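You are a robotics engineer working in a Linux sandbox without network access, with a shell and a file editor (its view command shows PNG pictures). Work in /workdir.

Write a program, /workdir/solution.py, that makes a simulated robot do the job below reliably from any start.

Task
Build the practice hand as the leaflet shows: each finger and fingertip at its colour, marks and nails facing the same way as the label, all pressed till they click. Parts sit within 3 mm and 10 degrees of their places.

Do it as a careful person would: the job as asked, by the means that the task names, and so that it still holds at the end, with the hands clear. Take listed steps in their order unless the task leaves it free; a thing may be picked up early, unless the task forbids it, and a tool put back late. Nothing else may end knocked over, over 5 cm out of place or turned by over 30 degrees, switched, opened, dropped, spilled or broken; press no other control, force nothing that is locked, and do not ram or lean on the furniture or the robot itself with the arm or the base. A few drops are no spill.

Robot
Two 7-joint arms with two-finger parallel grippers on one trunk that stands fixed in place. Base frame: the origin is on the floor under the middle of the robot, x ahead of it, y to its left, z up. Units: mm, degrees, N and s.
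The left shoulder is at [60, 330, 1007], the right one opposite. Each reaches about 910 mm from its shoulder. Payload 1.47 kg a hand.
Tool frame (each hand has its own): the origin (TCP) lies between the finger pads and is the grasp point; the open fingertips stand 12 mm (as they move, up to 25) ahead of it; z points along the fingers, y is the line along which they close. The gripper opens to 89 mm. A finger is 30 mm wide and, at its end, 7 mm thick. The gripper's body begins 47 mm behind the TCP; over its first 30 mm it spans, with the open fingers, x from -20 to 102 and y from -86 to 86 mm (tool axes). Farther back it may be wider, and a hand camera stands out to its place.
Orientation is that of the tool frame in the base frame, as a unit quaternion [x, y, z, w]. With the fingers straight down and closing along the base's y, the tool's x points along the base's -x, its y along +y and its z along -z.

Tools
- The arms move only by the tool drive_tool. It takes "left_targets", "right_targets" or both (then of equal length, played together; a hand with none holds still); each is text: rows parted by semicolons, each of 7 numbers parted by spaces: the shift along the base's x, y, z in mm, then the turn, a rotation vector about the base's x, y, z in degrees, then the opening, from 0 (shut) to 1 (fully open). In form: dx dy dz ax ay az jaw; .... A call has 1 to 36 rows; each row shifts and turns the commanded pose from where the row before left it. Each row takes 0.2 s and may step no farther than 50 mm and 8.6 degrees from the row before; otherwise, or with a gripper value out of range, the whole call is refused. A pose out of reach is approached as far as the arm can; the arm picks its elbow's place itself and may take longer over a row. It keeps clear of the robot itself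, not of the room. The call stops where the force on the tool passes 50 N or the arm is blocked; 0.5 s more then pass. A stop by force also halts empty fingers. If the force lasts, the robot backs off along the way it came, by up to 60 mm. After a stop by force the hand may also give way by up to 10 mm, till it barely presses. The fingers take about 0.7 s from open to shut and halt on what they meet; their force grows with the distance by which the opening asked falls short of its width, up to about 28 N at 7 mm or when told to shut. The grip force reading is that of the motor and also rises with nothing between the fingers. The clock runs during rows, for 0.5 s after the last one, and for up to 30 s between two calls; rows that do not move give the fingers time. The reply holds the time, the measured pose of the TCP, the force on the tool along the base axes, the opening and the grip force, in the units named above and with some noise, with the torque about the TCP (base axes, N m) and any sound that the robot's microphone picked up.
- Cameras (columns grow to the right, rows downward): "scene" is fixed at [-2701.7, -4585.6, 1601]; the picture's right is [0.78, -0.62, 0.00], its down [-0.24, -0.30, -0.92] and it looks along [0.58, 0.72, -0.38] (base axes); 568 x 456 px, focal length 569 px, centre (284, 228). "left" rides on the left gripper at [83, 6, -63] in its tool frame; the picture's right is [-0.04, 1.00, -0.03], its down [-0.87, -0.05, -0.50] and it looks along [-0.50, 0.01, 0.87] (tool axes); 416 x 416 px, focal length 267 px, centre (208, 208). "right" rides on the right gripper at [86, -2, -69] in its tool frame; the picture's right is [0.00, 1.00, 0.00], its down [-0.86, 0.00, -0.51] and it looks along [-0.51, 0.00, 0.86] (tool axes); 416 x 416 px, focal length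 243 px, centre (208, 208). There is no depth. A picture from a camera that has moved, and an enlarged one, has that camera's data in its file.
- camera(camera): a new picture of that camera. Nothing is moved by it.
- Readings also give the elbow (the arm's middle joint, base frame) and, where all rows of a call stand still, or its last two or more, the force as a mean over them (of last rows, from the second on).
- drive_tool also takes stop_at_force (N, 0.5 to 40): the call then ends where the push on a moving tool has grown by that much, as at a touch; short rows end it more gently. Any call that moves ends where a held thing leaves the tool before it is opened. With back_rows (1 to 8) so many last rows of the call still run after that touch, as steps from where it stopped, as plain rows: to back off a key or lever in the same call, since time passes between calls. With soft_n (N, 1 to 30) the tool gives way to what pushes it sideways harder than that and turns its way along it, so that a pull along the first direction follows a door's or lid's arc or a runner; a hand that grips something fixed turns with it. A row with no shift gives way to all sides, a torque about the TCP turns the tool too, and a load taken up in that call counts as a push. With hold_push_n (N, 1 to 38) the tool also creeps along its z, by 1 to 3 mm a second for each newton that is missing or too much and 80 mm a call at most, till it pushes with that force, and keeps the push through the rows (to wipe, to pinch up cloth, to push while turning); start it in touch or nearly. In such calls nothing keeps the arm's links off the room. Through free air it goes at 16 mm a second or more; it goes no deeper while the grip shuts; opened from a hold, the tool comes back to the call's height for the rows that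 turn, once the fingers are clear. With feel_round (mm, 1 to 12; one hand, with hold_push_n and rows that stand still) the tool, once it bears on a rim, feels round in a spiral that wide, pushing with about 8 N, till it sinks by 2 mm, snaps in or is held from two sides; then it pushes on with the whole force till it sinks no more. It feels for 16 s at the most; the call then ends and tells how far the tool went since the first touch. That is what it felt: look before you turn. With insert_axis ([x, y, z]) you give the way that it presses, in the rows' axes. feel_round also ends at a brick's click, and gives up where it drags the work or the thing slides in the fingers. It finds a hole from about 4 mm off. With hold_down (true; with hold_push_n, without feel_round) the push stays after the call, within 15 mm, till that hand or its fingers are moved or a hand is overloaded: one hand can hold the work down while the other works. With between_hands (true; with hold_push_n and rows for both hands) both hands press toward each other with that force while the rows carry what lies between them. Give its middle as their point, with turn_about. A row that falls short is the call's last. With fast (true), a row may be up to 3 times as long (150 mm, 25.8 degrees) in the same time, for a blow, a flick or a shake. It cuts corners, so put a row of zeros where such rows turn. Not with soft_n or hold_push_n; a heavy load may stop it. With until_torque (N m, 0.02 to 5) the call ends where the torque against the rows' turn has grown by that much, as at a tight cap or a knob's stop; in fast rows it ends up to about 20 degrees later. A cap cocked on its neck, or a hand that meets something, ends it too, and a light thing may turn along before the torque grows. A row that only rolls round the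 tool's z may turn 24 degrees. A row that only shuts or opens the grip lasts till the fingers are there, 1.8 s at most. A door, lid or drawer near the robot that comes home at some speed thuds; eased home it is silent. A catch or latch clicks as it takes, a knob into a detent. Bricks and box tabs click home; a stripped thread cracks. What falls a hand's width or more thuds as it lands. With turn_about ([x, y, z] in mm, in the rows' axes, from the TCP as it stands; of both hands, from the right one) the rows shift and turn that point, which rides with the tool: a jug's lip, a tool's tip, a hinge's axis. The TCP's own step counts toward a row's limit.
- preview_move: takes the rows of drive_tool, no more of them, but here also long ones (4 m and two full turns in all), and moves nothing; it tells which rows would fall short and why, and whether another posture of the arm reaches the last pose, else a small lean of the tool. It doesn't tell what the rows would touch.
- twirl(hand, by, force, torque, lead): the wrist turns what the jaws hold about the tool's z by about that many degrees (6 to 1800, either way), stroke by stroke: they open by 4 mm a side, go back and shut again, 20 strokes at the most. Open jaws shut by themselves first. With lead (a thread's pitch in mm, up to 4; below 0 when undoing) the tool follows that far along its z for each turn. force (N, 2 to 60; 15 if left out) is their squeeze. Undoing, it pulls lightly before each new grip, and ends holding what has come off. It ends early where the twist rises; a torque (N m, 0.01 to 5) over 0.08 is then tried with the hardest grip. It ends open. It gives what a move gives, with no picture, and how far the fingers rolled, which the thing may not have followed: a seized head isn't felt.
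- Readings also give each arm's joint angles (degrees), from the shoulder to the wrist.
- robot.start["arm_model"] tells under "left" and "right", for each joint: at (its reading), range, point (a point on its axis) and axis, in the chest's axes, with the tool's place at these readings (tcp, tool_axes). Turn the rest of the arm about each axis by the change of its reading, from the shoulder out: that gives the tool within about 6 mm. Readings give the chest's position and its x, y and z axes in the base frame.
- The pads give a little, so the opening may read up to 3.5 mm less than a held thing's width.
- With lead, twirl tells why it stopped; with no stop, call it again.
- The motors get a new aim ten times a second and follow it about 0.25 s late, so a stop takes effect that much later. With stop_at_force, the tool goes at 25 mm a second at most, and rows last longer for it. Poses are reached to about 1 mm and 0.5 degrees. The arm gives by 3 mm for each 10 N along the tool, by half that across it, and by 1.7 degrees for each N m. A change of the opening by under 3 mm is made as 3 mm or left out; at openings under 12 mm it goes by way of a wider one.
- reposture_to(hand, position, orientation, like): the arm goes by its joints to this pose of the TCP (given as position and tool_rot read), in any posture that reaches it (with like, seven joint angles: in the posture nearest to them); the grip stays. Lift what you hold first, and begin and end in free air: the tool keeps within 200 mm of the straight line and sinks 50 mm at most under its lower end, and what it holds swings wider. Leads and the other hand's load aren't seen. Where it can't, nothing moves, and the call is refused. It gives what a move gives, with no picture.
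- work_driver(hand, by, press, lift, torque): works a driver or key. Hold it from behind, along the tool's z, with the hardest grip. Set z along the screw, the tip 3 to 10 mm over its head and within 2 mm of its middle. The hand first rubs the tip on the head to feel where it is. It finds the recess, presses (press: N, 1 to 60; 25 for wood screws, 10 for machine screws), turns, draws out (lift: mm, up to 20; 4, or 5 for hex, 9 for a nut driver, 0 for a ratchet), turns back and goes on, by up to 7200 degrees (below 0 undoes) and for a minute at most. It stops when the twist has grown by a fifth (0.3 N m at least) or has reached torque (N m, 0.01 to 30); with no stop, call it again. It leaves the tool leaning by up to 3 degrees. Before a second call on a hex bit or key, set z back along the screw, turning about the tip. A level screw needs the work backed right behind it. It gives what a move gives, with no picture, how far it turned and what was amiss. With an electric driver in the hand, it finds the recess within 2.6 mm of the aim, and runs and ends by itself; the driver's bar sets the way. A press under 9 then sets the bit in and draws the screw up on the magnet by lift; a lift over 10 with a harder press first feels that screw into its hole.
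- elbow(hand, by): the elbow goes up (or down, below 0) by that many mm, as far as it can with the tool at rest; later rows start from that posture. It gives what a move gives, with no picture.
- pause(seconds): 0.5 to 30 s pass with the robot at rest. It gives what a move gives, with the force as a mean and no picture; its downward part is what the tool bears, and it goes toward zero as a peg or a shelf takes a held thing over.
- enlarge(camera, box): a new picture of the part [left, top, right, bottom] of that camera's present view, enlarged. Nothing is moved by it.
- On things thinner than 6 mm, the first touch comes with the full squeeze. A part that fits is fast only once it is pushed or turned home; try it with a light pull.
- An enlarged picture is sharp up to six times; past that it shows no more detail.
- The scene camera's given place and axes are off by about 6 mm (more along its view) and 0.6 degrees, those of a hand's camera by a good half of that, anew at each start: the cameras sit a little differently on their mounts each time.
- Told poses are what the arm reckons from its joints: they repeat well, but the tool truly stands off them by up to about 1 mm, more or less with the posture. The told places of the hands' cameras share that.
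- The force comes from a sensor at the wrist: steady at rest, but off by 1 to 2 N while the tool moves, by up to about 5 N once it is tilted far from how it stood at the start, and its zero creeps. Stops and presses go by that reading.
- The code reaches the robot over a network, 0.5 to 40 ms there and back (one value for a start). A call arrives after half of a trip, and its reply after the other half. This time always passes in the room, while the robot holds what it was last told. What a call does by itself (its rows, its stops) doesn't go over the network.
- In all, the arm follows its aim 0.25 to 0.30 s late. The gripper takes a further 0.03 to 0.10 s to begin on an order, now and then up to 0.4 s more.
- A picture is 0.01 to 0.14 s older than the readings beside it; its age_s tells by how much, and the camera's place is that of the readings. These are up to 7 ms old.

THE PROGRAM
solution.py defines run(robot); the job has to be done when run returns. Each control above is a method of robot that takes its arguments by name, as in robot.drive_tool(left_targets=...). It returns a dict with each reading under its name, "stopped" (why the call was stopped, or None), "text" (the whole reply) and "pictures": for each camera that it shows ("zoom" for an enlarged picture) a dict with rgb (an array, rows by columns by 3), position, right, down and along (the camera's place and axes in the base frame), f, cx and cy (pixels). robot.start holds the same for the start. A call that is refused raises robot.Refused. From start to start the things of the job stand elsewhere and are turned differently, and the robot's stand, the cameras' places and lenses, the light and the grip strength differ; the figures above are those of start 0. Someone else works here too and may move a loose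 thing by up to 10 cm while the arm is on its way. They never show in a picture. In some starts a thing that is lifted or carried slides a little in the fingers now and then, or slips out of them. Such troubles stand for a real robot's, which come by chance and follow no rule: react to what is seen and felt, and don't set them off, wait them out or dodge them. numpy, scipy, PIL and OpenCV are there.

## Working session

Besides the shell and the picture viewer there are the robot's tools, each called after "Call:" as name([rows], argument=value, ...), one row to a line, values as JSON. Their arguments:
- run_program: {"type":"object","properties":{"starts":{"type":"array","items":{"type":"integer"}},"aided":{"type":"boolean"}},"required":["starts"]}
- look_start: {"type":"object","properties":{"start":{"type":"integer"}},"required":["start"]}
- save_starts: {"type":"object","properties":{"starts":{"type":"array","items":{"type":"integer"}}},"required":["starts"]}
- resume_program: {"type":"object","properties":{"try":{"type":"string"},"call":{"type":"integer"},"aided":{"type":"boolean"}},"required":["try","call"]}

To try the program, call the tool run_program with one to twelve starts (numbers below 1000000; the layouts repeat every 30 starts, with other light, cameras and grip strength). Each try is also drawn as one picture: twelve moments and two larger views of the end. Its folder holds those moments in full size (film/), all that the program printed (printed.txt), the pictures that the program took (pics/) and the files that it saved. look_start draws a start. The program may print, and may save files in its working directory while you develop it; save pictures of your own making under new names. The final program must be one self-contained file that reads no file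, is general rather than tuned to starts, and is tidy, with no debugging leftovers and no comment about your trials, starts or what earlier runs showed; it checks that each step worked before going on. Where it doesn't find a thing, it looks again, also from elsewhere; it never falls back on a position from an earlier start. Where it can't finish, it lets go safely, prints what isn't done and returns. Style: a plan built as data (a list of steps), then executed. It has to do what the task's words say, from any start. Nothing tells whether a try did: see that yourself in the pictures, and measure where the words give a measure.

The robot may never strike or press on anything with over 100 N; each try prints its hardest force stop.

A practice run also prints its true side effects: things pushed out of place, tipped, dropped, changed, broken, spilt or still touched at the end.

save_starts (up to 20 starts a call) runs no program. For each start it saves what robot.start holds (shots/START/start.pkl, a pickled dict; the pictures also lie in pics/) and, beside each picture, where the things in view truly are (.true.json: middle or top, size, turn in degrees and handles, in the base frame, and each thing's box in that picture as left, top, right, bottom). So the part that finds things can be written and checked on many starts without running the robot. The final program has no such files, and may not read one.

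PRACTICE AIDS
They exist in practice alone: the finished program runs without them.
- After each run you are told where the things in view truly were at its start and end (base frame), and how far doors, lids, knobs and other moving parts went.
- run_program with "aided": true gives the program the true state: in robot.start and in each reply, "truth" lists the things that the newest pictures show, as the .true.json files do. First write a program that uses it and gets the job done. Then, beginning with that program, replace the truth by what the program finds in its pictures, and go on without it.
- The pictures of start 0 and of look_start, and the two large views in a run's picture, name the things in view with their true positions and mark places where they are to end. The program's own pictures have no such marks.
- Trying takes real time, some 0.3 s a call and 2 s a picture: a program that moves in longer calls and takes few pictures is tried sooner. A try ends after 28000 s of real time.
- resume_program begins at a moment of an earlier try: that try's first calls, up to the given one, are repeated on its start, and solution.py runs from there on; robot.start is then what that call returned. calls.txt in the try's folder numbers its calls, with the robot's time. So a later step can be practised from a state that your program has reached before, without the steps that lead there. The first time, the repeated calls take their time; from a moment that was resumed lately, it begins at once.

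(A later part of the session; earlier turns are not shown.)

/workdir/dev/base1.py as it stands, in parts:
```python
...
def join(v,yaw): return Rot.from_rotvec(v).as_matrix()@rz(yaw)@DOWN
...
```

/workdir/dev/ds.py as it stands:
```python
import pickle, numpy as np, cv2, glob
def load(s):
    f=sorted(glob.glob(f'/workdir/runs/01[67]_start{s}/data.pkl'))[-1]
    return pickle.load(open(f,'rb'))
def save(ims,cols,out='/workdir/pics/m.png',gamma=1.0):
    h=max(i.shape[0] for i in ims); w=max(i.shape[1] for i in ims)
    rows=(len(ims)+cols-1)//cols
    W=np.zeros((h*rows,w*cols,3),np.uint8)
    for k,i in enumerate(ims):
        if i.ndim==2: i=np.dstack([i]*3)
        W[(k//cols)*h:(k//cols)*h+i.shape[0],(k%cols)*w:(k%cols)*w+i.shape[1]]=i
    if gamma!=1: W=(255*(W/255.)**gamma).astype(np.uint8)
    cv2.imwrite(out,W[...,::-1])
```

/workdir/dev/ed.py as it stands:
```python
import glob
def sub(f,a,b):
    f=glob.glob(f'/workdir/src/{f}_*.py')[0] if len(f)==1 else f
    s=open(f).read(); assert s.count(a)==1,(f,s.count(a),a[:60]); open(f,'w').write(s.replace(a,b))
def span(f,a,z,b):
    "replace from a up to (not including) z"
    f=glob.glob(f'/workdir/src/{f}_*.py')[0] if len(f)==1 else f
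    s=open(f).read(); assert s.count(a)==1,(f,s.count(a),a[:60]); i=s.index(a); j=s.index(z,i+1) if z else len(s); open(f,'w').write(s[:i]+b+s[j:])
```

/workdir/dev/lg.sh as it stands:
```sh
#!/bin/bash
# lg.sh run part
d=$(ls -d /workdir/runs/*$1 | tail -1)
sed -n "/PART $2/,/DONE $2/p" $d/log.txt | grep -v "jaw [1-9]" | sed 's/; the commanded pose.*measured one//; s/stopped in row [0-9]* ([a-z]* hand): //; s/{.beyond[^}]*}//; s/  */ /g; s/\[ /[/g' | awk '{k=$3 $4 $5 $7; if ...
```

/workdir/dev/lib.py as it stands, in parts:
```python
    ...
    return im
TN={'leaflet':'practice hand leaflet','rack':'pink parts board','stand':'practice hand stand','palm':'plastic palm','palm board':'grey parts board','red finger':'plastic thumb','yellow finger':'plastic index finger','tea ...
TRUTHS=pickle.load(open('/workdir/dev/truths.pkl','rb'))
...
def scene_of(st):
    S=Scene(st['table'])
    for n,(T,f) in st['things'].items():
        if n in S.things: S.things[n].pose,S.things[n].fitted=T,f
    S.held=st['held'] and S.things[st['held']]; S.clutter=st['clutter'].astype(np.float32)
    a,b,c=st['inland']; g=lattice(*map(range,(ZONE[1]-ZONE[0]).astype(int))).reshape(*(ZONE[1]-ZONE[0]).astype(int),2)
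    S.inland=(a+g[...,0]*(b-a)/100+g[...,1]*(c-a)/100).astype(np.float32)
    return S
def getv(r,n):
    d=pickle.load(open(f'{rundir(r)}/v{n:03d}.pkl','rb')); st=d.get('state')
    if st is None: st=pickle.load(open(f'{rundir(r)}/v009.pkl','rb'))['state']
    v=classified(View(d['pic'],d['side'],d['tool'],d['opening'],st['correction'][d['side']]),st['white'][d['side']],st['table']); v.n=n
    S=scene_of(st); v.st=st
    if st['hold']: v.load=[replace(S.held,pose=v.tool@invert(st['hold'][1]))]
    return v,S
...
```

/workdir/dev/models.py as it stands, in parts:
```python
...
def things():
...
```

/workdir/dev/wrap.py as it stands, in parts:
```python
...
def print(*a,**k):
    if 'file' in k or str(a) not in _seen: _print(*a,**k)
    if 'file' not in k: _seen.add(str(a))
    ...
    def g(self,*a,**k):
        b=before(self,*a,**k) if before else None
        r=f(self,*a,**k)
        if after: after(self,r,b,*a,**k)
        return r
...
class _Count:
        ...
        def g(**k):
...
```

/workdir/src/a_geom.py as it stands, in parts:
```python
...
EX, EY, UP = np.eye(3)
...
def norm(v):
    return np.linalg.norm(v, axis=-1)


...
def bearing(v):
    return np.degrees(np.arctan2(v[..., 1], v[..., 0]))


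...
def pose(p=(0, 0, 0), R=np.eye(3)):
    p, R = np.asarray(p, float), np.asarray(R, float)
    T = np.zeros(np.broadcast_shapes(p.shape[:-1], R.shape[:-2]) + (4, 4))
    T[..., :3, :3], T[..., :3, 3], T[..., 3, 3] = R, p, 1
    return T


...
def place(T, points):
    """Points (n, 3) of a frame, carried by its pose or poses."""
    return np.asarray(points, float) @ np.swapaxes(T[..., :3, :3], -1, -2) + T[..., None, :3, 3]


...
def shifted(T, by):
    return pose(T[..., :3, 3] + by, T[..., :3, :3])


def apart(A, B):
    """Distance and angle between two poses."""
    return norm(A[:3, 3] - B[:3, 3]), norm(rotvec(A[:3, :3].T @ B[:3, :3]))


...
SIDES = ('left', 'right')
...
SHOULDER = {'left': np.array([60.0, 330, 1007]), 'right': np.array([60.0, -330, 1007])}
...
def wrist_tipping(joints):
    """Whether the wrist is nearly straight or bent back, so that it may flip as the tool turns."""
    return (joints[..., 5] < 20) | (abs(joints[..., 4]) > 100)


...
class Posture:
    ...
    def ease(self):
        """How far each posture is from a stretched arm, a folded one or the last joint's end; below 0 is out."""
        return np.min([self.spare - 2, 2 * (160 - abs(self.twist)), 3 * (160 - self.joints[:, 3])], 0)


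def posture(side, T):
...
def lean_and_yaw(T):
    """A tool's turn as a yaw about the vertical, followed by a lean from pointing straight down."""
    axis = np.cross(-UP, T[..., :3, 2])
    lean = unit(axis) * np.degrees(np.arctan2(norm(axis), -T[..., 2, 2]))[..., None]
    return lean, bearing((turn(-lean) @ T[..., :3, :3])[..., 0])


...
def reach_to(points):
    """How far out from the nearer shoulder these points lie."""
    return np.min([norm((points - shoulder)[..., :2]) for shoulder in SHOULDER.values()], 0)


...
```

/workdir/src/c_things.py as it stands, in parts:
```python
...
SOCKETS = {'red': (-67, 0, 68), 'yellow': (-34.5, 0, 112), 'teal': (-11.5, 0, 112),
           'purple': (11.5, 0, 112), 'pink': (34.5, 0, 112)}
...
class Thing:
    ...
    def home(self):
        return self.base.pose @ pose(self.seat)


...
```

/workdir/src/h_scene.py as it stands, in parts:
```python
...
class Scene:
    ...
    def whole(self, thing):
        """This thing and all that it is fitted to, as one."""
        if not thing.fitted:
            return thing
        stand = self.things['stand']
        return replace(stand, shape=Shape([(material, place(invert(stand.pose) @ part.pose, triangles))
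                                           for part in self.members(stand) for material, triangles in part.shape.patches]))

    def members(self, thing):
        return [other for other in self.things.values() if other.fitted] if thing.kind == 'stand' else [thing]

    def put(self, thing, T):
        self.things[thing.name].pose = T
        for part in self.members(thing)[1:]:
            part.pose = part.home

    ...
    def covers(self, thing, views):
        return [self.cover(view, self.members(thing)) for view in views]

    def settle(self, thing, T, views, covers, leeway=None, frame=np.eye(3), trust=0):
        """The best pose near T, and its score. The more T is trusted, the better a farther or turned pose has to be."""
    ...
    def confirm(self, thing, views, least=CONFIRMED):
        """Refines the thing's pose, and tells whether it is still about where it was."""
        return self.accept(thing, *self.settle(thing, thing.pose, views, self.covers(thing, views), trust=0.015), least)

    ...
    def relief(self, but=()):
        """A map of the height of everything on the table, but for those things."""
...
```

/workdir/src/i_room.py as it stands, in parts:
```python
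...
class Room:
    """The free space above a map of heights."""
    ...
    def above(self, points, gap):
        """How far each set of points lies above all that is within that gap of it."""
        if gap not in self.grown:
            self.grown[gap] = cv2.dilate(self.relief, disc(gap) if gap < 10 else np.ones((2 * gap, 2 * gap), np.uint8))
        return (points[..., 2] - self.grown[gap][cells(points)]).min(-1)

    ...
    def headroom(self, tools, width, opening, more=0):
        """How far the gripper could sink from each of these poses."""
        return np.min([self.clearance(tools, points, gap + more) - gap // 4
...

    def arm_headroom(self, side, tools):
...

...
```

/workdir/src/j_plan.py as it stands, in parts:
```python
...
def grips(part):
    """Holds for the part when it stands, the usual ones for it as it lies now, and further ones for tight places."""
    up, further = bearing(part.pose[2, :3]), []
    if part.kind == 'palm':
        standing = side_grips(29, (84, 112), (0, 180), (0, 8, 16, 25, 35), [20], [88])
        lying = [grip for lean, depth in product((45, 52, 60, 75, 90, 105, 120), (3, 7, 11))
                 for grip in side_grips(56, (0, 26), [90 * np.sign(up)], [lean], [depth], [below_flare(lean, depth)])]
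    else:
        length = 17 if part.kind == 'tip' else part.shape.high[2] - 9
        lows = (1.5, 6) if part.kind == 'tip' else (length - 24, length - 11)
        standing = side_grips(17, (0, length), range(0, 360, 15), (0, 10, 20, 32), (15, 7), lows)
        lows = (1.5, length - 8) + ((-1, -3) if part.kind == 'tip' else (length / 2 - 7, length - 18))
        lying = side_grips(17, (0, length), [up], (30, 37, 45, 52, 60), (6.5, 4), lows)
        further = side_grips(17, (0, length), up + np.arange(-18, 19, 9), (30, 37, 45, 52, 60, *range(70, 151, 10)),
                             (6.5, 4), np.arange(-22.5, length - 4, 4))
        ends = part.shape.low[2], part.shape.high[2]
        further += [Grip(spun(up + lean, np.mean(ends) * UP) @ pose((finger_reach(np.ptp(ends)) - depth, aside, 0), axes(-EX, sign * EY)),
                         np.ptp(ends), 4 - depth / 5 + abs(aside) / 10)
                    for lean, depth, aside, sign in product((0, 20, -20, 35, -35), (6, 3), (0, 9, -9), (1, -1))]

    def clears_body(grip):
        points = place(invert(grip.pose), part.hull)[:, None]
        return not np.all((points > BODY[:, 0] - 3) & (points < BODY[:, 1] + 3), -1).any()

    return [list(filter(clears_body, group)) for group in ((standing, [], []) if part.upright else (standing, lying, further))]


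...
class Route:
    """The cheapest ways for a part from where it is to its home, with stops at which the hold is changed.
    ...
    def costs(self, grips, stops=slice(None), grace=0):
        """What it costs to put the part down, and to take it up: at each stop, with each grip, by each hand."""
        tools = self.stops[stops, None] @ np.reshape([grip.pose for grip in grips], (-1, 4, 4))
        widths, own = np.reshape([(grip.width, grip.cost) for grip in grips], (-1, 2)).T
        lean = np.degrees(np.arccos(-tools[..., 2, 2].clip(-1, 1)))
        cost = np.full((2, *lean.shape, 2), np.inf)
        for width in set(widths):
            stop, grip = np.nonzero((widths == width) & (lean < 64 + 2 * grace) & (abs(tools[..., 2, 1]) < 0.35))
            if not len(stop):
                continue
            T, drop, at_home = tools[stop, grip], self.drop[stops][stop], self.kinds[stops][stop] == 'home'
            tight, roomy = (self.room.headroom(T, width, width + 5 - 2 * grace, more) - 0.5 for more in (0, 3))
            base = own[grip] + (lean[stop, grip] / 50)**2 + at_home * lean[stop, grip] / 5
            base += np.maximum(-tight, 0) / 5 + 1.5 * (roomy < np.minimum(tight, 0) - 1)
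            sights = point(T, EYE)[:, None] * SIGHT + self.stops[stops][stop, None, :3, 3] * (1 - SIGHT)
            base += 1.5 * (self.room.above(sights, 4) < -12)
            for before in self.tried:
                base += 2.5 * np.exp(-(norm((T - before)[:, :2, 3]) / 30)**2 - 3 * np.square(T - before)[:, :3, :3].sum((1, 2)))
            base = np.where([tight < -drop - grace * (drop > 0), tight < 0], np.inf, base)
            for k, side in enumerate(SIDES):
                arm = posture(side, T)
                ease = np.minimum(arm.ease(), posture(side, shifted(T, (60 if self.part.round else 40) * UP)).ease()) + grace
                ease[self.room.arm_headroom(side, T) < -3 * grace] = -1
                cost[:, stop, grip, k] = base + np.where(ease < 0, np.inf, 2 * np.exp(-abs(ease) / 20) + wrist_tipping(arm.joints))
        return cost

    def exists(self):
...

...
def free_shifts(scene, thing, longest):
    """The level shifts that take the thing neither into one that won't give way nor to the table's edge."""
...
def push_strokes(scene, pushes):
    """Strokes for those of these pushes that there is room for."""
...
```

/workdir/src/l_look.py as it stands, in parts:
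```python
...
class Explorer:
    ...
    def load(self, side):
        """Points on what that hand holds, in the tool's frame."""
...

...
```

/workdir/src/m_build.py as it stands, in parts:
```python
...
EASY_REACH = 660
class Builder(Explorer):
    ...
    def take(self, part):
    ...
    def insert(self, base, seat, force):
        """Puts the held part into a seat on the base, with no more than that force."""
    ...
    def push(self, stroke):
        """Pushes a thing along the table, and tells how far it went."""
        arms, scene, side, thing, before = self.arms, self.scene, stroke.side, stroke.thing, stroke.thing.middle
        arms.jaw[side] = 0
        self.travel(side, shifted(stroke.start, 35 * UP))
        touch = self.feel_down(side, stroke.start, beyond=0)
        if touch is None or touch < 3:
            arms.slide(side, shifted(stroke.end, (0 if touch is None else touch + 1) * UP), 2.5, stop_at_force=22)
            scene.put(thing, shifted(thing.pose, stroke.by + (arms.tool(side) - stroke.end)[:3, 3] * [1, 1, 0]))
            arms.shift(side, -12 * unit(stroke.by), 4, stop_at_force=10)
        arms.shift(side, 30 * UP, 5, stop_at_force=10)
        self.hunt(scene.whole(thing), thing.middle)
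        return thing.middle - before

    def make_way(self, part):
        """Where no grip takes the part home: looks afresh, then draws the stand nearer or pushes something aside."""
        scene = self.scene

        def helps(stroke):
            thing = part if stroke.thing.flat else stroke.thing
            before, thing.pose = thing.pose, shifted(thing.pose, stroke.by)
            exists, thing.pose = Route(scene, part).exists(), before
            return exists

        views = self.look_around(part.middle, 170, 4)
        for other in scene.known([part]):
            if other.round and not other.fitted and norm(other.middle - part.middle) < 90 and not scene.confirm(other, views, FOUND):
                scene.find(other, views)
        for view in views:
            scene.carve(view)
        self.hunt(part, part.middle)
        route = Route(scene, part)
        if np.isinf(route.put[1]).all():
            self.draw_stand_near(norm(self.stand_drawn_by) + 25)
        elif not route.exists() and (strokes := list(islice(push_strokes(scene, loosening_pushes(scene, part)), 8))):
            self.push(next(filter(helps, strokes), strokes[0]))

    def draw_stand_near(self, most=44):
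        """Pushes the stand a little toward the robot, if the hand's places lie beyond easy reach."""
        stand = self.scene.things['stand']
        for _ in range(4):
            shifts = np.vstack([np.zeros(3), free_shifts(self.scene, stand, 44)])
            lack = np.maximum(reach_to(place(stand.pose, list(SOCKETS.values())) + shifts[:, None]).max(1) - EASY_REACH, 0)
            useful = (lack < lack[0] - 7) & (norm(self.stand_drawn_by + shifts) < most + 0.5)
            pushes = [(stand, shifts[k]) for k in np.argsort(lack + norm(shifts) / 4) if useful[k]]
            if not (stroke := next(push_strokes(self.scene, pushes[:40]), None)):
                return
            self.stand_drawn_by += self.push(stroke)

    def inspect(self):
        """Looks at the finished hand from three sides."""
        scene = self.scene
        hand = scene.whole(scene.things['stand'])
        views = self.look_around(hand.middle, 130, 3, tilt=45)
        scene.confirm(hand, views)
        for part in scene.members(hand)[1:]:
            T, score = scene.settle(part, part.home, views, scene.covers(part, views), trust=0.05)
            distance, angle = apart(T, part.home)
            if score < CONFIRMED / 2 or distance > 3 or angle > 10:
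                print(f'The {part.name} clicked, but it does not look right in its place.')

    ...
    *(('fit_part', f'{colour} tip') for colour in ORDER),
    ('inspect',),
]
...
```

```bash
cd /workdir; dev/lg.sh 034_start74 "purple tip" | head -24; cat > /tmp/t.py <<'E'
import sys; sys.path.insert(0,'/workdir/dev')
exec(open('/workdir/dev/lib.py').read())
st=pickle.load(open('runs/034_start74/s_purple_tip.pkl','rb')); S=scene_of(st); p=S.things['purple tip']
print(S.table,p.middle,p.pose[:3,2],p.home[:3,3], [norm((p.home[:3,3]-s)[:2]) for s in SHOULDER.values()])
R=Route(S,p)
print(len(R.grips),np.isfinite(R.take[0]).sum(0),np.isfinite(R.put[1]).sum(0))
for k in set(R.kinds): print(k,np.round(R.rest[R.kinds==k]).min())
E
OMP_NUM_THREADS=1 python3 /tmp/t.py; grep -h "PUSHED" runs/034_start{45,74}/log.txt; grep -c "REPOST" runs/034*/log.txt | tr '\n' ' '; grep -h "REFUSED\|out of reach" runs/034*/log.txt | cut -c1-200
```

```text
1293 c528 PART purple tip
1313 c536 HUNT purple tip [536.8 -238.9 781.1]
1325 c542 see v122 purple tip 0.80 d[-0.1 -0.4 0. ] r[-0.3 0.8 -1.4] err[0 -1 0]
1325 c542 SETBACK there was no room to take it
1350 c551 HUNT purple tip [536.5 -239.1 781.2]
1350 c552 REPOSTURE [44 -21 -46 112 -6 65 -141] got [43 -21 -46 112 -6 65 -142] [532.1, -383.9, 1122.1] 
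1352 c553 REPOSTURE [-3 3 0 109 0 68 -140] got [10 3 -13 109 0 68 -140] [548.4, -354.8, 993.6] 
1366 c559 see v129 purple tip 0.81 d[0.4 -0. -0.2] r[0. 0.1 -0.2] err[0 -1 1]
1366 c559 SETBACK there was no room to take it
1391 c568 HUNT purple tip [536.6 -239.2 781.6]
1391 c569 REPOSTURE [44 -25 -45 111 -10 66 -138] got [45 -25 -46 111 -10 67 -138] [526.8, -390.4, 1144.3] 
1393 c570 REPOSTURE [-3 3 0 109 0 68 -140] got [8 3 -11 109 1 68 -140] [549.6, -354.7, 994.7] 
1407 c576 see v136 purple tip 0.79 d[-0. -0. 0.2] r[-0.1 -0.3 0.4] err[-1 -1 1]
1407 c576 SETBACK there was no room to take it
1433 c585 HUNT purple tip [536.5 -239.1 781.5]
1433 c586 REPOSTURE [44 -23 -46 111 -8 66 -139] got [43 -23 -45 111 -7 66 -140] [529.7, -387.4, 1135.9] 
1435 c587 REPOSTURE [-3 3 0 109 0 68 -140] got [8 3 -11 109 1 68 -140] [549.5, -354.6, 993.9] 
1449 c593 see v143 purple tip 0.80 d[-0.3 0.1 -0.2] r[0.1 0.6 -0.8] err[0 -1 0]
1449 c593 SETBACK there was no room to take it
1474 c602 HUNT purple tip [536.6 -239.2 781.4]
1474 c603 REPOSTURE [44 -24 -45 111 -9 66 -139] got [43 -24 -45 111 -8 66 -139] [527.4, -388.8, 1138.8] 
1476 c604 REPOSTURE [-3 3 0 109 0 68 -140] got [6 3 -9 109 0 68 -140] [548.9, -355.2, 994.3] 
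1490 c610 see v150 purple tip 0.80 d[0.2 0.1 0.2] r[0. -0.6 0.4] err[0 -1 0]
1490 c610 SETBACK there was no room to take it
766.559706615508 [ 536.79 -238.89  781.09] [-0.6   0.8   0.02] [661.96 -14.74 956.75] [np.float64(693.6889905397333), np.float64(679.5241632515153)]
142 [ 37 134] [0 0]
home 0.0
spot 1000.0
start 1000.0
  162 c51  PUSHED stand [-41.3  15.    0. ] [-16.3   4.8  -0.3]
  194 c62  PUSHED stand [-21.4  18.    0. ] [-13.6   9.6   0. ]
  221 c73  PUSHED stand [-12.   0.   0.] [-11.2   0.   -0.2]
  922 c349  PUSHED stand [-10.9  30.1   0. ] [-3.6 14.1 -0.2]
  978 c366  PUSHED stand [-10.3  12.3   0. ] [-2.4  3.2  0.1]
 1030 c381  PUSHED stand [-7.7  9.2  0. ] [-0.2  0.3 -0. ]
 1083 c397  PUSHED stand [-7.7  9.2  0. ] [-0.3  0.2 -0.1]
 1772 c674  PUSHED stand [-15.4  18.4   0. ] [-6.5  8.5  0.3]
 1821 c687  PUSHED stand [-8.  13.9  0. ] [-1.   1.6  0. ]
 1868 c700  PUSHED stand [-7.7  9.2  0. ] [-0.1  0.3 -0. ]
 1918 c715  PUSHED stand [-7.7  9.2  0. ] [-0.  -0.3 -0.1]
  150 c47  PUSHED stand [-43.3  -7.6   0. ] [-28.8  -4.7   0.7]
  188 c59  PUSHED stand [-11.8  -2.1   0. ] [-10.5  -0.9   0.2]
runs/034_start42/log.txt:19 runs/034_start43/log.txt:11 runs/034_start45/log.txt:27 runs/034_start46/log.txt:16 runs/034_start47/log.txt:14 runs/034_start48/log.txt:20 runs/034_start63/log.txt:23 runs/034_start64/log.txt:10 runs/034_start65/log.txt:16 runs/034_start66/log.txt:18 runs/034_start68/log.txt:35 runs/034_start74/log.txt:89 
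```

```bash
cd /workdir && cat > /tmp/t.py <<'E'
import sys; sys.path.insert(0,'/workdir/dev')
exec(open('/workdir/dev/lib.py').read())
for run,name in (('74','purple tip'),('45','red finger'),('45','red tip')):
    st=pickle.load(open(f'runs/034_start{run}/s_{name.replace(" ","_")}.pkl','rb')); S=scene_of(st); p=S.things[name]
    room=Room(S.relief([p])); G=grips(p)[0]; T=p.home@np.array([g.pose for g in G])
    tight=room.headroom(T,17,22)-.5; lean=norm(lean_and_yaw(T)[0])
    print(name,p.home[:3,3],len(G),(tight>0).sum(),[(l,int(((tight>0)&(abs(lean-l)<2)).sum())) for l in (0,10,20,32)])
    for side in SIDES:
        E=np.array([posture(side,shifted(T,h*UP)).ease() for h in (0,25,40,60)]).T; ah=room.arm_headroom(side,T)
        k=[k for k in np.argsort(-E[:,1]) if tight[k]>0][:4]
        for k in k: print('  ',side,'lean',round(lean[k]),'dir',round(bearing(T[k,:3,2])),E[k],round(ah[k]))
E
OMP_NUM_THREADS=1 python3 /tmp/t.py; awk '{c=substr($2,2)+0} c>=38 && c<=73 || c>=335 && c<=397' runs/034_start45/log.txt | grep -v "see v\|HUNT\|REPOS" | cut -c1-140; awk '$1>=38 && $1<=45 || $1>=339&&$1<=343 || $1>=371&&$1<=376' runs/034_start45/trace.txt
```

```text
purple tip [661.96 -14.74 956.75] 624 16 [(0, 8), (10, 4), (20, 2), (32, 2)]
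   left lean 0 dir -150 [-10.2  -19.11 -24.85 -32.94] 131
   left lean 0 dir -150 [-10.2  -19.11 -24.85 -32.94] 131
   left lean 0 dir -150 [-10.2  -19.11 -24.85 -32.94] 131
   left lean 0 dir -150 [-10.2  -19.11 -24.85 -32.94] 131
   right lean 32 dir 109 [17.22  9.58  4.65 -2.06] 321
   right lean 32 dir 109 [17.22  9.58  4.65 -2.06] 321
   right lean 20 dir 109 [12.46  3.82 -1.67 -9.68] 165
   right lean 20 dir 109 [12.46  3.82 -1.67 -9.68] 165
red finger [721.91 114.94 857.05] 672 86 [(0, 10), (10, 24), (20, 26), (32, 26)]
   left lean 1 dir 157 [  3.62  -2.    -5.81 -11.38] 94
   left lean 1 dir 157 [  2.62  -2.99  -6.79 -12.36] 94
   left lean 1 dir 157 [  2.61  -3.    -6.8  -12.37] 94
   left lean 1 dir 157 [  2.09  -3.51  -7.31 -12.87] 94
   right lean 1 dir 157 [ -90.56  -95.45  -98.77 -103.65] 94
   right lean 11 dir 126 [ -90.78  -95.63  -98.92 -103.76] 151
   right lean 1 dir 157 [ -92.44  -97.32 -100.63 -105.5 ] 94
   right lean 1 dir 157 [ -93.08  -98.39 -101.96 -107.16] 107
red tip [713.61 130.31 891.95] 624 90 [(0, 10), (10, 24), (20, 36), (32, 20)]
   left lean 0 dir -24 [14.29  7.59  3.13 -3.3 ] 94
   left lean 0 dir -24 [13.77  7.07  2.62 -3.81] 94
   left lean 0 dir -24 [13.4   6.71  2.26 -4.17] 94
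   left lean 0 dir -24 [13.13  6.44  1.99 -4.43] 94
   right lean 20 dir 106 [-64.88 -70.24 -73.86 -79.12] 289
   right lean 20 dir 106 [-64.88 -70.24 -73.86 -79.12] 289
   right lean 10 dir 105 [-77.78 -83.63 -87.52 -93.15] 109
   right lean 20 dir 121 [ -91.58  -96.98 -100.59 -105.85] 289
  138 c41   feel None {'beyond': 0} off [0.4 0.2 0.4] F [-0.3  0.2 -0.3]
  144 c43    STOP 10 stopped in row 3 (left hand): the force on the tool changed by as much as was asked; the commanded pose now lies on the
  162 c51  PUSHED stand [-41.3  15.    0. ] [-16.3   4.8  -0.3]
  173 c53   feel None {'beyond': 0} off [ 0.7  0.5 -0.3] F [-0.1  0.2  0. ]
  194 c62  PUSHED stand [-21.4  18.    0. ] [-13.6   9.6   0. ]
  201 c64   feel None {'beyond': 0} off [ 0.1 -0.   0.4] F [-0.3  0.6  0.1]
  221 c73  PUSHED stand [-12.   0.   0.] [-11.2   0.   -0.2]
  221 c73 PART palm
  885 c337   feel None {'beyond': 0} off [-0.5  0.1  0.1] F [-1.  -0.5 -0.3]
  922 c349  PUSHED stand [-10.9  30.1   0. ] [-3.6 14.1 -0.2]
  943 c354   feel None {'beyond': 0} off [-0.4 -0.   0.4] F [-0.9 -0.3 -0.1]
  978 c366  PUSHED stand [-10.3  12.3   0. ] [-2.4  3.2  0.1]
  998 c371   feel None {'beyond': 0} off [ 0.5  0.6 -0.3] F [-1.1 -0.4 -0.1]
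 1030 c381  PUSHED stand [-7.7  9.2  0. ] [-0.2  0.3 -0. ]
 1050 c386   feel None {'beyond': 0} off [0.5 0.3 0. ] F [-0.4 -0.5 -0.3]
 1083 c397  PUSHED stand [-7.7  9.2  0. ] [-0.3  0.2 -0.1]
 1083 c397 SETBACK there was no room to take it
39 drive right [329.8, -418.9, 1119.4] [-26 -36   5 124   3  93 -22] [-0.1, 0.1, 0.5] 88.8
40 drive left [774.9, 85.0, 834.5] [  7  69  34  39 -34  68  99] [0.1, -0.1, -0.2] 0.0
41 drive left [774.6, 84.9, 799.4] [  7  71  33  42 -35  64 100] [-0.3, 0.2, -0.3] 0.0
42 drive left [721.9, 103.9, 810.0] [ -6  54  37  75 -38  51 108] [5.0, -0.5, 9.9] 0.0
43 drive left [722.0, 103.7, 810.0] [ -5  54  37  74 -37  52 108] [-0.8, 0.4, 0.6] 0.0
44 drive left [722.5, 103.9, 839.6] [ -6  52  38  73 -36  55 107] [0.2, 0.6, -0.2] 0.0
45 drive left [662.3, 155.4, 956.0] [-12  40  43  71 -22  78 108] [0.1, 0.2, -0.2] 88.8
339 drive right [663.1, 72.8, 799.6] [38 46 -4 92  8 12  8] [0.0, 0.3, 2.4] 0.0
340 drive right [663.2, 72.0, 828.0] [38 43 -5 92  8 16  8] [-0.6, -0.3, -0.4] 0.0
341 drive right [663.0, 71.8, 871.1] [39 38 -6 92  7 20  9] [-1.0, -0.1, -0.1] 0.0
342 repos right [575.8, 13.0, 912.1] [33 32  1 82  0 66 13] [-0.3, 0.3, 0.4] 0.0
343 drive right [329.9, -418.7, 1117.5] [ 12 -39 -19 124 -12  94  -3] [-0.5, 0.3, -0.1] 0.0
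371 drive right [699.9, 67.4, 794.8] [35 52 -4 82 11 17 74] [-1.1, -0.4, -0.1] 0.0
372 drive right [687.7, 80.7, 795.0] [38 51 -6 83 11 17 76] [4.9, -6.6, -0.3] 0.0
373 drive right [690.2, 78.2, 795.0] [37 51 -4 82 11 17 75] [-0.5, -0.3, -0.2] 0.0
374 drive right [690.6, 78.2, 824.5] [37 48 -5 83 11 20 75] [-0.7, -0.4, -0.5] 0.0
375 drive right [330.4, -420.2, 1119.2] [ 20 -41 -23 123 -15  95   0] [-0.3, 0.1, -0.1] 0.0
376 drive left [636.1, 121.1, 954.3] [  36   28  -20   84    6   67 -104] [0.4, 0.5, -0.6] 88.8
```

```bash
cd /workdir && dev/lg.sh 034_start74 "pink finger" | grep -v REPOS | tail -32; echo; dev/lg.sh 034_start74 "palm" | grep -v REPOS | tail -42
```

```text
739 c302 PART pink finger
739 c302 grip right w17 lean 48 twist 28 padend [6.6 -0.4 4.1] total 15.2
748 c304 see v77 pink finger 0.72 d[0.1 0.6 -0.5] r[0.1 -0.3 -0.4] err[0 0 0]
757 c307 feel None off [-0.1 0.1 -4.4] F [-0.2 0.1 0.8]
760 c309 jaw 0 -> 17.6 F [-0.4 0.1 -0.6]
760 c310 inhand v78 0.45 d[-0.2 0.2 0. ] r[0.3 0.8 0.3] err[0 0 -1]
764 c312 next home [670.2 -38.4 902. ] z[1 0 100] yaw-71 lean 44 twist -97 cam low
771 c314 see v79 stand 0.56 d[-2.9 0. 0.1] r[0.1 0. 0.4] 
774 c316 inhand v80 0.51 d[0.3 0.1 -0. ] r[-0. -1.5 -1.8] err[0 1 0]
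774 c316 refine palm d[0.5 0.6 0. ] r[0.5 -0.1 0.1]
779 c318 feel 10.6 off [0.9 -0.9 10.6] F [-0.1 -0.8 -0.2]
782 c319 push 10 moved [-0.4 -1. -9.4] 1.2deg F [-1.1 -1. 10.2] op 17.6
785 c320 push 16 moved [-0.1 -0.5 -0.3] 0.7deg F [-1.1 -1.4 16.1] op 17.6
788 c321 push 25 moved [0.3 -0.3 -0.4] 0.7deg F [-1.5 -1.2 24.4] op 17.6
791 c322 push 32 moved [0. -0.2 -0.2] 0.4deg F [0.2 -0.2 31.9] op 17.6
794 c323 push 38 moved [0.1 -0.1 -0.2] 0.5deg F [1.6 0.2 36.6] op 17.6
798 c324 push 3 moved [-1.4 0.9 1.8] 4.2deg F [-1.1 1.1 3.2] op 17.6
802 c326 SETBACK it did not click
803 c327 grip right w17 lean 10 twist 9 padend [2. -7.5 17.5] total 3.0
810 c329 see v81 pink finger 0.45 d[2.1 -0. 0.4] r[1.1 -0.2 -0.7] err[0 0 -2]
810 c329 grip right w17 lean 11 twist 9 padend [2. -7.5 17.5] total 3.0
818 c332 feel None off [0.7 0.3 0.1] F [-0.1 -0.2 -0.5]
821 c334 jaw 0 -> 17.2 F [-0.1 0.1 -0.6]
821 c335 inhand v82 0.49 d[0.4 -0.8 0.2] r[-1. -0.9 -1.4] err[0 -1 -2]
825 c336 push 16 moved [0.2 -0.1 -0.5] 1.8deg F [-1.9 -1.1 14.6] op 17.2
825 c337 ! ['heard: snap']
828 c337 push 25 moved [-1.1 -1. -2.1] 2.8deg F [-1.9 -1.5 24.4] op 17.2
831 c338 push 3 moved [0.1 -0.2 0. ] 0.2deg F [1.8 0.4 2.8] op 17.2
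835 c340 DONE pink finger

188 c59 HUNT stand [658.5 -5. 791. ]
200 c65 see v23 stand 0.67 d[0. 0.3 0.1] r[0. -0. 0.] 
200 c65 grip left w56 lean 43 twist -13 padend [-0. -0.6 4. ] total 12.5
205 c67 see v24 palm 0.69 d[-0.3 -0. 0.4] r[-0.3 -0.1 -2.1] err[0 1 -2]
205 c67 grip left w56 lean 42 twist -13 padend [-0. -0.6 4. ] total 12.6
213 c70 feel None off [0.1 -0.2 0.5] F [1.4 0. 1.4]
216 c72 jaw 0 -> 55.9 F [2.4 0. 4.3]
216 c73 inhand v25 0.47 d[-1.3 0.2 0.5] r[-0.2 1.1 1. ] err[0 0 -2]
219 c75 next stand [658.8 -5. 792.1] z[0 0 100] yaw109 lean 52 twist -132 cam low
232 c81 inhand v27 0.45 d[-0.1 -0.8 0.5] r[-0. -0.3 -3.8] err[2 0 -1]
236 c83 feel 19.0 off [1.5 0.5 19. ] F [3.2 0.5 0.7]
239 c84 push 6 moved [0.2 0.4 -1. ] 0.4deg F [2.7 0.3 4.2] op 55.9
239 c85 STOP None it sank and bears again, or is held from two sides
244 c85 push 6 it sank and bears again, or is held from two sides moved [-0.8 1.1 0.1] 0.8deg F [2.8 0.3 2.4] op 55.9
248 c86 push 6 moved [0.3 -0.2 -0.3] 0.1deg F [2. 0. 4.2] op 55.9
250 c88 SETBACK it would not go in
252 c89 next stand [658.8 -5. 792.1] z[0 0 100] yaw109 lean 52 twist -128 cam low
257 c93 inhand v30 0.43 d[-0.9 -4.7 0.4] r[-0.5 0.1 0.4] err[7 1 0]
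261 c95 feel 21.2 off [0.5 -0.3 21.2] F [2.3 -0.1 0.9]
264 c96 push 6 moved [-0.6 -0.2 -0.3] 0.9deg F [1.8 -1.2 4.4] op 55.9
264 c97 STOP None it sank and bears again, or is held from two sides
274 c97 push 6 it sank and bears again, or is held from two sides moved [5.4 2.2 -2.9] 0.7deg F [2.4 -0.1 2.9] op 55.9
277 c98 push 6 moved [0.9 0. -0.3] 0.2deg F [1.6 0.6 4.5] op 55.9
280 c100 push 3 moved [0.1 0.1 0. ] 0.1deg F [2. 0.3 1.5] op 55.9
290 c106 see v33 palm 0.73 d[1.2 0.6 -0.1] r[-0.1 -0.4 -0.2] err[0 0 -1]
290 c106 grip right w29 lean 0 twist 80 padend [5. -0. 87.7] total 2.4
304 c109 see v34 palm 0.56 d[0.5 0.6 0.6] r[0.2 -0.3 0. ] err[0 0 -1]
304 c109 grip right w29 lean 1 twist 80 padend [5. -0. 87.7] total 2.5
312 c112 feel None off [0.5 0.6 0.5] F [0. -0.2 -0.2]
315 c114 jaw 0 -> 28.3 F [-0.4 0.6 -0.2]
315 c115 inhand v35 0.47 d[-1.9 0. 0.1] r[0.2 1.2 -0. ] err[-1 -1 0]
318 c117 next home [658.8 -5. 792.1] z[0 0 100] yaw-71 lean 1 twist -99 cam high
325 c119 see v36 stand 0.43 d[0.2 -0.7 -0.2] r[-0. 0. 0.] 
327 c121 inhand v37 0.51 d[0.3 -0.1 -0.3] r[0.1 -0.4 0.1] err[0 0 0]
327 c121 refine stand d[-0.1 -0. -0.4] r[-0. 0.1 -0.1]
334 c123 feel 2.6 off [0.1 -0.1 2.6] F [0.7 -0.2 -2.3]
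337 c124 push 16 moved [0.8 -1. -1.7] 0.7deg F [-0.6 -1.9 15. ] op 28.3
340 c125 push 25 moved [1. -0.5 -0.6] 0.6deg F [0.3 -1.4 22.6] op 28.3
340 c126 ! ['heard: snap']
343 c126 push 32 moved [-0.9 0.2 -0.6] 0.3deg F [-1.2 -0.8 30.5] op 28.3
347 c127 push 3 moved [0. 0. 0.] 0.2deg F [2.2 1.9 2.1] op 28.3
351 c129 DONE palm
```

```bash
cd /workdir && cat src/e_fit.py | sed -n 1,133p; cat > /tmp/t.py <<'E'
import sys; sys.path.insert(0,'/workdir/dev')
exec(open('/workdir/dev/lib.py').read())
for run in ('68','47','48','64'):
    r='034_start'+run; n=len(glob.glob(f'runs/{r}/v*.pkl'))
    V=[getv(r,k) for k in (n-2,n-1,n)]; S=V[0][1]; V=[v for v,_ in V]
    hand=S.whole(S.things['stand']); S.confirm(hand,V); out=[]
    for part in S.members(hand)[1:]:
        C=S.covers(part,V)
        T,sc=S.settle(part,part.home,V,C,trust=0.05)
        out.append('%s %.2f %.1f/%.0f'%(part.name,sc,*apart(T,part.home)))
    print(run,'; '.join(out))
E
OMP_NUM_THREADS=1 python3 /tmp/t.py
```

```text
# ---------------------------------------------------------------- telling materials by their colour

# Each look: material, its mean (redness, blueness, log brightness) against the table top,
# the spreads of these three, and how redness and blueness go together.
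LOOKS = [
    ('red', (1.05, 0.05, -0.7), (0.26, 0.08, 0.45), 0.1),
    ('yellow', (0.27, -0.62, -0.3), (0.08, 0.17, 0.45), 0.0),
    ('teal', (-0.6, -0.01, -0.55), (0.19, 0.06, 0.45), 0.1),
    ('purple', (0.42, 0.62, -0.7), (0.1, 0.17, 0.5), 0.7),
    ('pink', (0.49, 0.15, -0.05), (0.08, 0.055, 0.25), 0.5),
    ('pink', (0.6, 0.19, -0.7), (0.11, 0.08, 0.4), 0.5),
    ('cream', (0.105, -0.09, 0.1), (0.04, 0.025, 0.3), 0.2),
    ('cream', (0.15, -0.085, -0.55), (0.08, 0.035, 0.35), 0.1),
    ('board', (0.25, 0.03, 0.05), (0.04, 0.027, 0.25), 0.3),
    ('board', (0.31, 0.055, -0.6), (0.05, 0.035, 0.3), 0.3),
    ('table', (0.01, 0.0, 0.0), (0.035, 0.022, 0.3), -0.5),
    ('table', (0.08, 0.02, -0.35), (0.06, 0.022, 0.3), 0.5),
    ('table', (0.01, 0.01, -1.2), (0.05, 0.035, 0.55), 0.0),
]


def tones(rgb):
    level = rgb.mean(-1)
    return np.stack([(rgb[..., 0] - rgb[..., 1]) / (level + 0.15), (rgb[..., 2] - rgb[..., 1]) / (level + 0.15),
                     np.log(level + 0.05)], -1)


def ramp(value, low, high):
    return np.clip((value - low) / (high - low), 0, 1)


def window(view, table, width):
    """A square of pixels about that wide on the table."""
    side = int(np.clip(width * view.f * np.clip(-1.15 * view.camera[2, 2], 0.35, 1) / (view.eye[2] - table), 5, 150)) | 1
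    return np.ones((side, side), np.uint8)


def speckled(view, table):
    """From 0 to 1: how surely a pixel lies in the table's speckles and in no smooth patch."""
    grey, square = view.rgb.mean(2, dtype=np.float32), window(view, table, 9)
    if len(square) > 9:
        return ramp(cv2.erode(cv2.morphologyEx(np.log(blur(grey, 0.8) + 25), cv2.MORPH_GRADIENT, square), square), 0.07, 0.17)
    # From afar the speckles are dots: unlike edges and lines, they curve the brightness both ways.
    xx, yy, xy = (cv2.Sobel(blur(np.sqrt(grey + 10), 0.7), -1, *order) for order in ((2, 0), (0, 2), (1, 1)))
    dots = ndimage.median_filter(cv2.dilate(abs(abs(xx + yy) - np.hypot(xx - yy, 2 * xy)), np.ones((2, 2))), 9)
    return ramp(dots / np.percentile(dots, 85), 0.3, 0.5)


def table_colour(views, table):
    pixels = [blur(view.rgb, 3)[cv2.erode(speckled(view, table), np.ones((15, 15))) > 0.9] for view in views]
    return np.median(np.concatenate(pixels), 0).astype(np.float32)


def classified(view, white, table):
    """The view, with each pixel's share of each material, from 0 to 255."""
    tone = tones(blur(view.rgb / white, 0.9))
    share = np.full(tone.shape[:2] + (len(MATERIALS),), 1e-9, np.float32)
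    for material, mean, spread, link in LOOKS:
        a, b, level = np.moveaxis((tone - np.float32(mean)) / np.float32(spread), -1, 0)
        distance = (a**2 + b**2 - 2 * link * a * b) / (1 - link**2) + level**2
        share[..., MATERIALS.index(material)] += (1 + distance / 10)**-6.5 / (np.prod(spread) * np.sqrt(1 - link**2))
    share /= share.sum(-1, keepdims=True)
    neutral, level, rough = share[..., MATERIALS.index('table')].copy(), tone[..., 2], speckled(view, table)
    rule = {'table': neutral * rough, 'grey': neutral * (1 - rough) * ramp(level, -1.0, -0.6),
            'black': ramp(level, -0.1, -1.0), 'white': (1 - share[..., :5].sum(-1)) * ramp(level, -0.3, 0.05),
            'hole': ramp(cv2.morphologyEx(level, cv2.MORPH_BLACKHAT, window(view, table, 22)), 0.15, 0.45)}
    for material, value in rule.items():
        share[..., MATERIALS.index(material)] = value
    view.share = (255 * share).astype(np.uint8)
    return view


def share_at(view, at, material):
    """How surely these pixels show that material. In deep shade it is as likely as not."""
    column, row = np.moveaxis(np.clip(np.rint(at), 0, view.size - 1).astype(int), -1, 0)
    return np.maximum(view.share[row, column, material], view.share[row, column, MATERIALS.index('black')] / 2) / 255


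# ---------------------------------------------------------------- fitting a shape to its edges

def find_edges(view, edge, reach):
    """For each outline point: how far along its normal the picture has that edge, and how surely."""
    steps = np.arange(-reach - 4, reach + 5)
    line = edge.at[:, None] + steps[:, None] * edge.normal[:, None]
    across = edge.normal[:, None, ::-1] * [1, -1]
    rgb = sum(sample(view.rgb, line + k * across).astype(np.float32) for k in (-2, -1, 0, 1, 2)) / 5
    strength = norm(ndimage.gaussian_filter1d(rgb, 0.8, axis=1, order=1))
    inner = share_at(view, line, edge.inner[:, None])
    outer = np.where(edge.outer[:, None] < 0, 1 - inner, share_at(view, line, edge.outer[:, None]))
    count = 2 * reach + 1
    inside, outside = (sum(share[:, k:k + count] for k in ks) / 3 for share, ks in ((inner, (0, 1, 2)), (outer, (6, 7, 8))))
    before, here, after = (strength[:, k:k + count] for k in (3, 4, 5))
    sure = (0.1 + inside) * (0.2 + outside) * here / (here + 6) * (here >= np.maximum(before, after))
    best = np.arange(len(sure)), (sure * (1 - 0.3 * (steps[4:-4] / reach)**2)).argmax(1)
    return best[1] - reach + vertex(before[best], here[best], after[best]).clip(-0.5, 0.5), sure[best]


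def fit(shape, T, views, covers, leeway=(8, 8, 8, 20, 20, 20), frame=np.eye(3), reaches=(4, 4, 2.5, 1.5, 0.9, 0.6), slip=0.002):
    """The pose near T whose edges lie on those in the views, and how well they do, from 0 to about 1.

    The leeway tells how far T may be off, along and about the frame's axes. Each view may be off a little, too,
    and more so along its line of sight, because the shape's size is not known exactly."""
    sights = [point(T, shape.middle) - view.eye for view in views]
    prior = 1 / np.append(leeway, [norm(sight) * np.array([slip, slip, 0.8 / shape.radius]) for sight in sights])**2
    total = np.zeros(len(prior))
    for reach in reaches:
        centre = point(T, shape.middle)
        rows, misses, sures, grains = [np.zeros((0, len(prior)))], [[]], [[]], [[]]
        for k, (view, cover) in enumerate(zip(views, covers)):
            own, sight = slice(6 + 3 * k, 9 + 3 * k), axes(sights[k], view.camera[:3, 0])
            edge = outline(view, shape, shifted(T, sight @ total[own]), cover)
            if len(edge.at) < 8:
                continue
            points = place(T, edge.points)
            grain = np.maximum((points - view.eye) @ view.camera[:3, 2], 20) / view.f
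            miss, sure = find_edges(view, edge, int(np.clip(reach / grain.mean(), 2, 36)))
            slope = -np.sum(edge.normal * view.sightlines(edge.at)[:, :2], 1)
            push = np.column_stack([edge.normal, slope]) @ view.camera[:3, :3].T
            row = np.zeros((len(miss), len(prior)))
            row[:, :3], row[:, 3:6] = push @ frame, np.radians(np.cross(points - centre, push) @ frame)
            row[:, own] = push @ sight
            rows.append(row), misses.append(miss * grain), grains.append(grain), sures.append(sure)
        rows, misses, sures, grains = (np.concatenate(values) for values in (rows, misses, sures, grains))
        step, weights = np.zeros(len(prior)), sures * 0.2 / (0.15**2 + (0.6 * grains)**2 + (0.1 * reach)**2)
        for tightness in (0.5, 1, 2, 3, 4):
            weighted = rows.T * weights / (1 + ((misses - rows @ step) / np.maximum(reach / tightness, grains))**2)
            step = np.linalg.solve(weighted @ rows + np.diag(prior), weighted @ misses - prior * total)
        total += step
        R = turn(frame @ step[3:6]) @ T[:3, :3]
        T = pose(centre + frame @ step[:3] - R @ shape.middle, R)
    return T, np.sum(sures / (1 + ((misses - rows @ step) / (grains + 0.2))**2)) / (len(sures) + 20)
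68 palm 0.66 1.4/0; red finger 0.46 0.5/6; yellow finger 0.62 1.4/10; teal finger 0.58 0.9/2; purple finger 0.57 0.3/8; pink finger 0.53 0.9/2; red tip 0.64 0.1/5; yellow tip 0.74 0.4/2; teal tip 0.75 0.9/2; purple tip 0.75 0.9/3; pink tip 0.63 0.9/3
47 palm 0.67 0.8/0; red finger 0.50 2.1/12; yellow finger 0.57 1.2/10; teal finger 0.55 0.8/3; purple finger 0.53 1.9/2; pink finger 0.50 0.5/8; red tip 0.65 0.7/2; yellow tip 0.69 0.4/2; teal tip 0.64 0.3/2; purple tip 0.63 0.8/1; pink tip 0.48 1.4/2
48 palm 0.68 0.4/1; red finger 0.47 0.8/11; yellow finger 0.60 0.7/5; teal finger 0.53 1.0/1; purple finger 0.50 0.9/2; pink finger 0.64 0.6/1; red tip 0.57 0.9/3; yellow tip 0.73 0.7/3; teal tip 0.77 0.5/3; purple tip 0.71 0.4/1; pink tip 0.67 0.5/3
64 palm 0.66 0.9/0; red finger 0.53 1.2/6; yellow finger 0.53 0.5/5; teal finger 0.48 0.2/2; purple finger 0.48 0.2/6; pink finger 0.60 0.5/1; red tip 0.70 0.3/1; yellow tip 0.75 0.3/3; teal tip 0.71 0.3/1; purple tip 0.70 0.4/7; pink tip 0.58 0.1/1
```

```bash
cd /workdir && cat > /tmp/e4.py <<'E'
import sys; sys.path.insert(0,'/workdir/dev')
from ed import *
sub('j','range(0, 360, 15), (0, 10, 20, 32), (15, 7), lows)','range(0, 360, 15), (0, 10, 20, 32, 44, 56), (15, 7), lows)')
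span('j','                arm = posture(side, T)','        return cost','''                arm, above, higher = (posture(side, shifted(T, height * UP)) for height in (0, 22, 60))
                ease = np.minimum(arm.ease(), above.ease()) + grace
                ease[self.room.arm_headroom(side, T) < -3 * grace] = -1
                strain = 2 * np.exp(-abs(ease) / 20) + np.maximum(-higher.spare, 0) / 3 + wrist_tipping(arm.joints)
                cost[:, stop, grip, k] = base + np.where(ease < 0, np.inf, strain)
''')
span('m','    def draw_stand_near','    def inspect','''    def shift_stand(self, fault):
        """Pushes the stand as long as a shift lessens the fault, which is given as a function of shifts."""
        stand = self.scene.things['stand']
        for _ in range(4):
            shifts = np.vstack([np.zeros(3), free_shifts(self.scene, stand, 44)])
            faults = fault(shifts)
            pushes = [(stand, shifts[k]) for k in np.argsort(faults + norm(shifts) / 4) if faults[k] < faults[0] - 7]
            if not (stroke := next(push_strokes(self.scene, pushes[:40]), None)):
                return
            self.stand_drawn_by += self.push(stroke)

    def draw_stand_near(self, further=42):
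        """Pushes the stand a little toward the robot, if the hand's places lie beyond easy reach."""
        most = norm(self.stand_drawn_by) + further

        def overreach(shifts):
            reach = reach_to(place(self.scene.things['stand'].pose, list(SOCKETS.values())) + shifts[:, None]).max(1)
            return np.maximum(reach - EASY_REACH, 0) + 1000 * (shifts.any(1) & (norm(self.stand_drawn_by + shifts) > most))

        self.shift_stand(overreach)

    def put_stand_back(self):
        self.shift_stand(lambda shifts: np.maximum(norm(self.stand_drawn_by + shifts) - 36, 0))

''')
sub('m','self.draw_stand_near(norm(self.stand_drawn_by) + 25)','self.draw_stand_near(further=25)')
sub('m',"    ('inspect',),","    ('put_stand_back',),\n    ('inspect',),")
sub('m','UP), 2.5, stop_at_force=22)','UP), 2.5, still=8, stop_at_force=22)')
sub('m','distance > 3 or angle > 10','distance > 3 or angle > 30')
E
python3 /tmp/e4.py; cat > /tmp/t.py <<'E'
import sys; sys.path.insert(0,'/workdir/dev')
exec(open('/workdir/dev/lib.py').read())
for run,name in (('74','purple tip'),('45','red finger'),('45','red tip'),('45','yellow tip'),('74','purple finger')):
  for dx in (0,15,40):
    st=pickle.load(open(f'runs/034_start{run}/s_{name.replace(" ","_")}.pkl','rb')); S=scene_of(st); p=S.things[name]
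    S.put(S.things['stand'],shifted(S.things['stand'].pose,dx*EX)); t=time.time()
    R=Route(S,p); k=np.unravel_index(R.put[1].argmin(),R.put[1].shape); T=p.home@R.grips[k[0]].pose
    print(name,dx,reach_to(p.home[:3,3]).round(),R.exists(),R.put[1].min().round(1),SIDES[k[1]],norm(lean_and_yaw(T)[0]).round(),round(time.time()-t,1))
E
OMP_NUM_THREADS=1 python3 /tmp/t.py
```

```text
purple tip 0 680.0 True 10.0 right 10.0 1.8
purple tip 15 693.0 False inf left 30.0 1.8
purple tip 40 715.0 False inf left 30.0 1.8
red finger 0 696.0 False inf left 30.0 1.6
red finger 15 710.0 False inf left 30.0 1.6
red finger 40 734.0 False inf left 30.0 1.6
red tip 0 683.0 True 2.6 left 0.0 1.5
red tip 15 698.0 False inf left 30.0 1.4
red tip 40 722.0 False inf left 30.0 1.5
yellow tip 0 651.0 True 1.3 left 0.0 1.6
yellow tip 15 665.0 True 3.8 left 0.0 1.6
yellow tip 40 689.0 False inf left 30.0 1.5
purple finger 0 679.0 True 5.0 left 10.0 0.8
purple finger 15 693.0 True 5.8 left 10.0 0.7
purple finger 40 715.0 True 7.6 left 20.0 0.7
```

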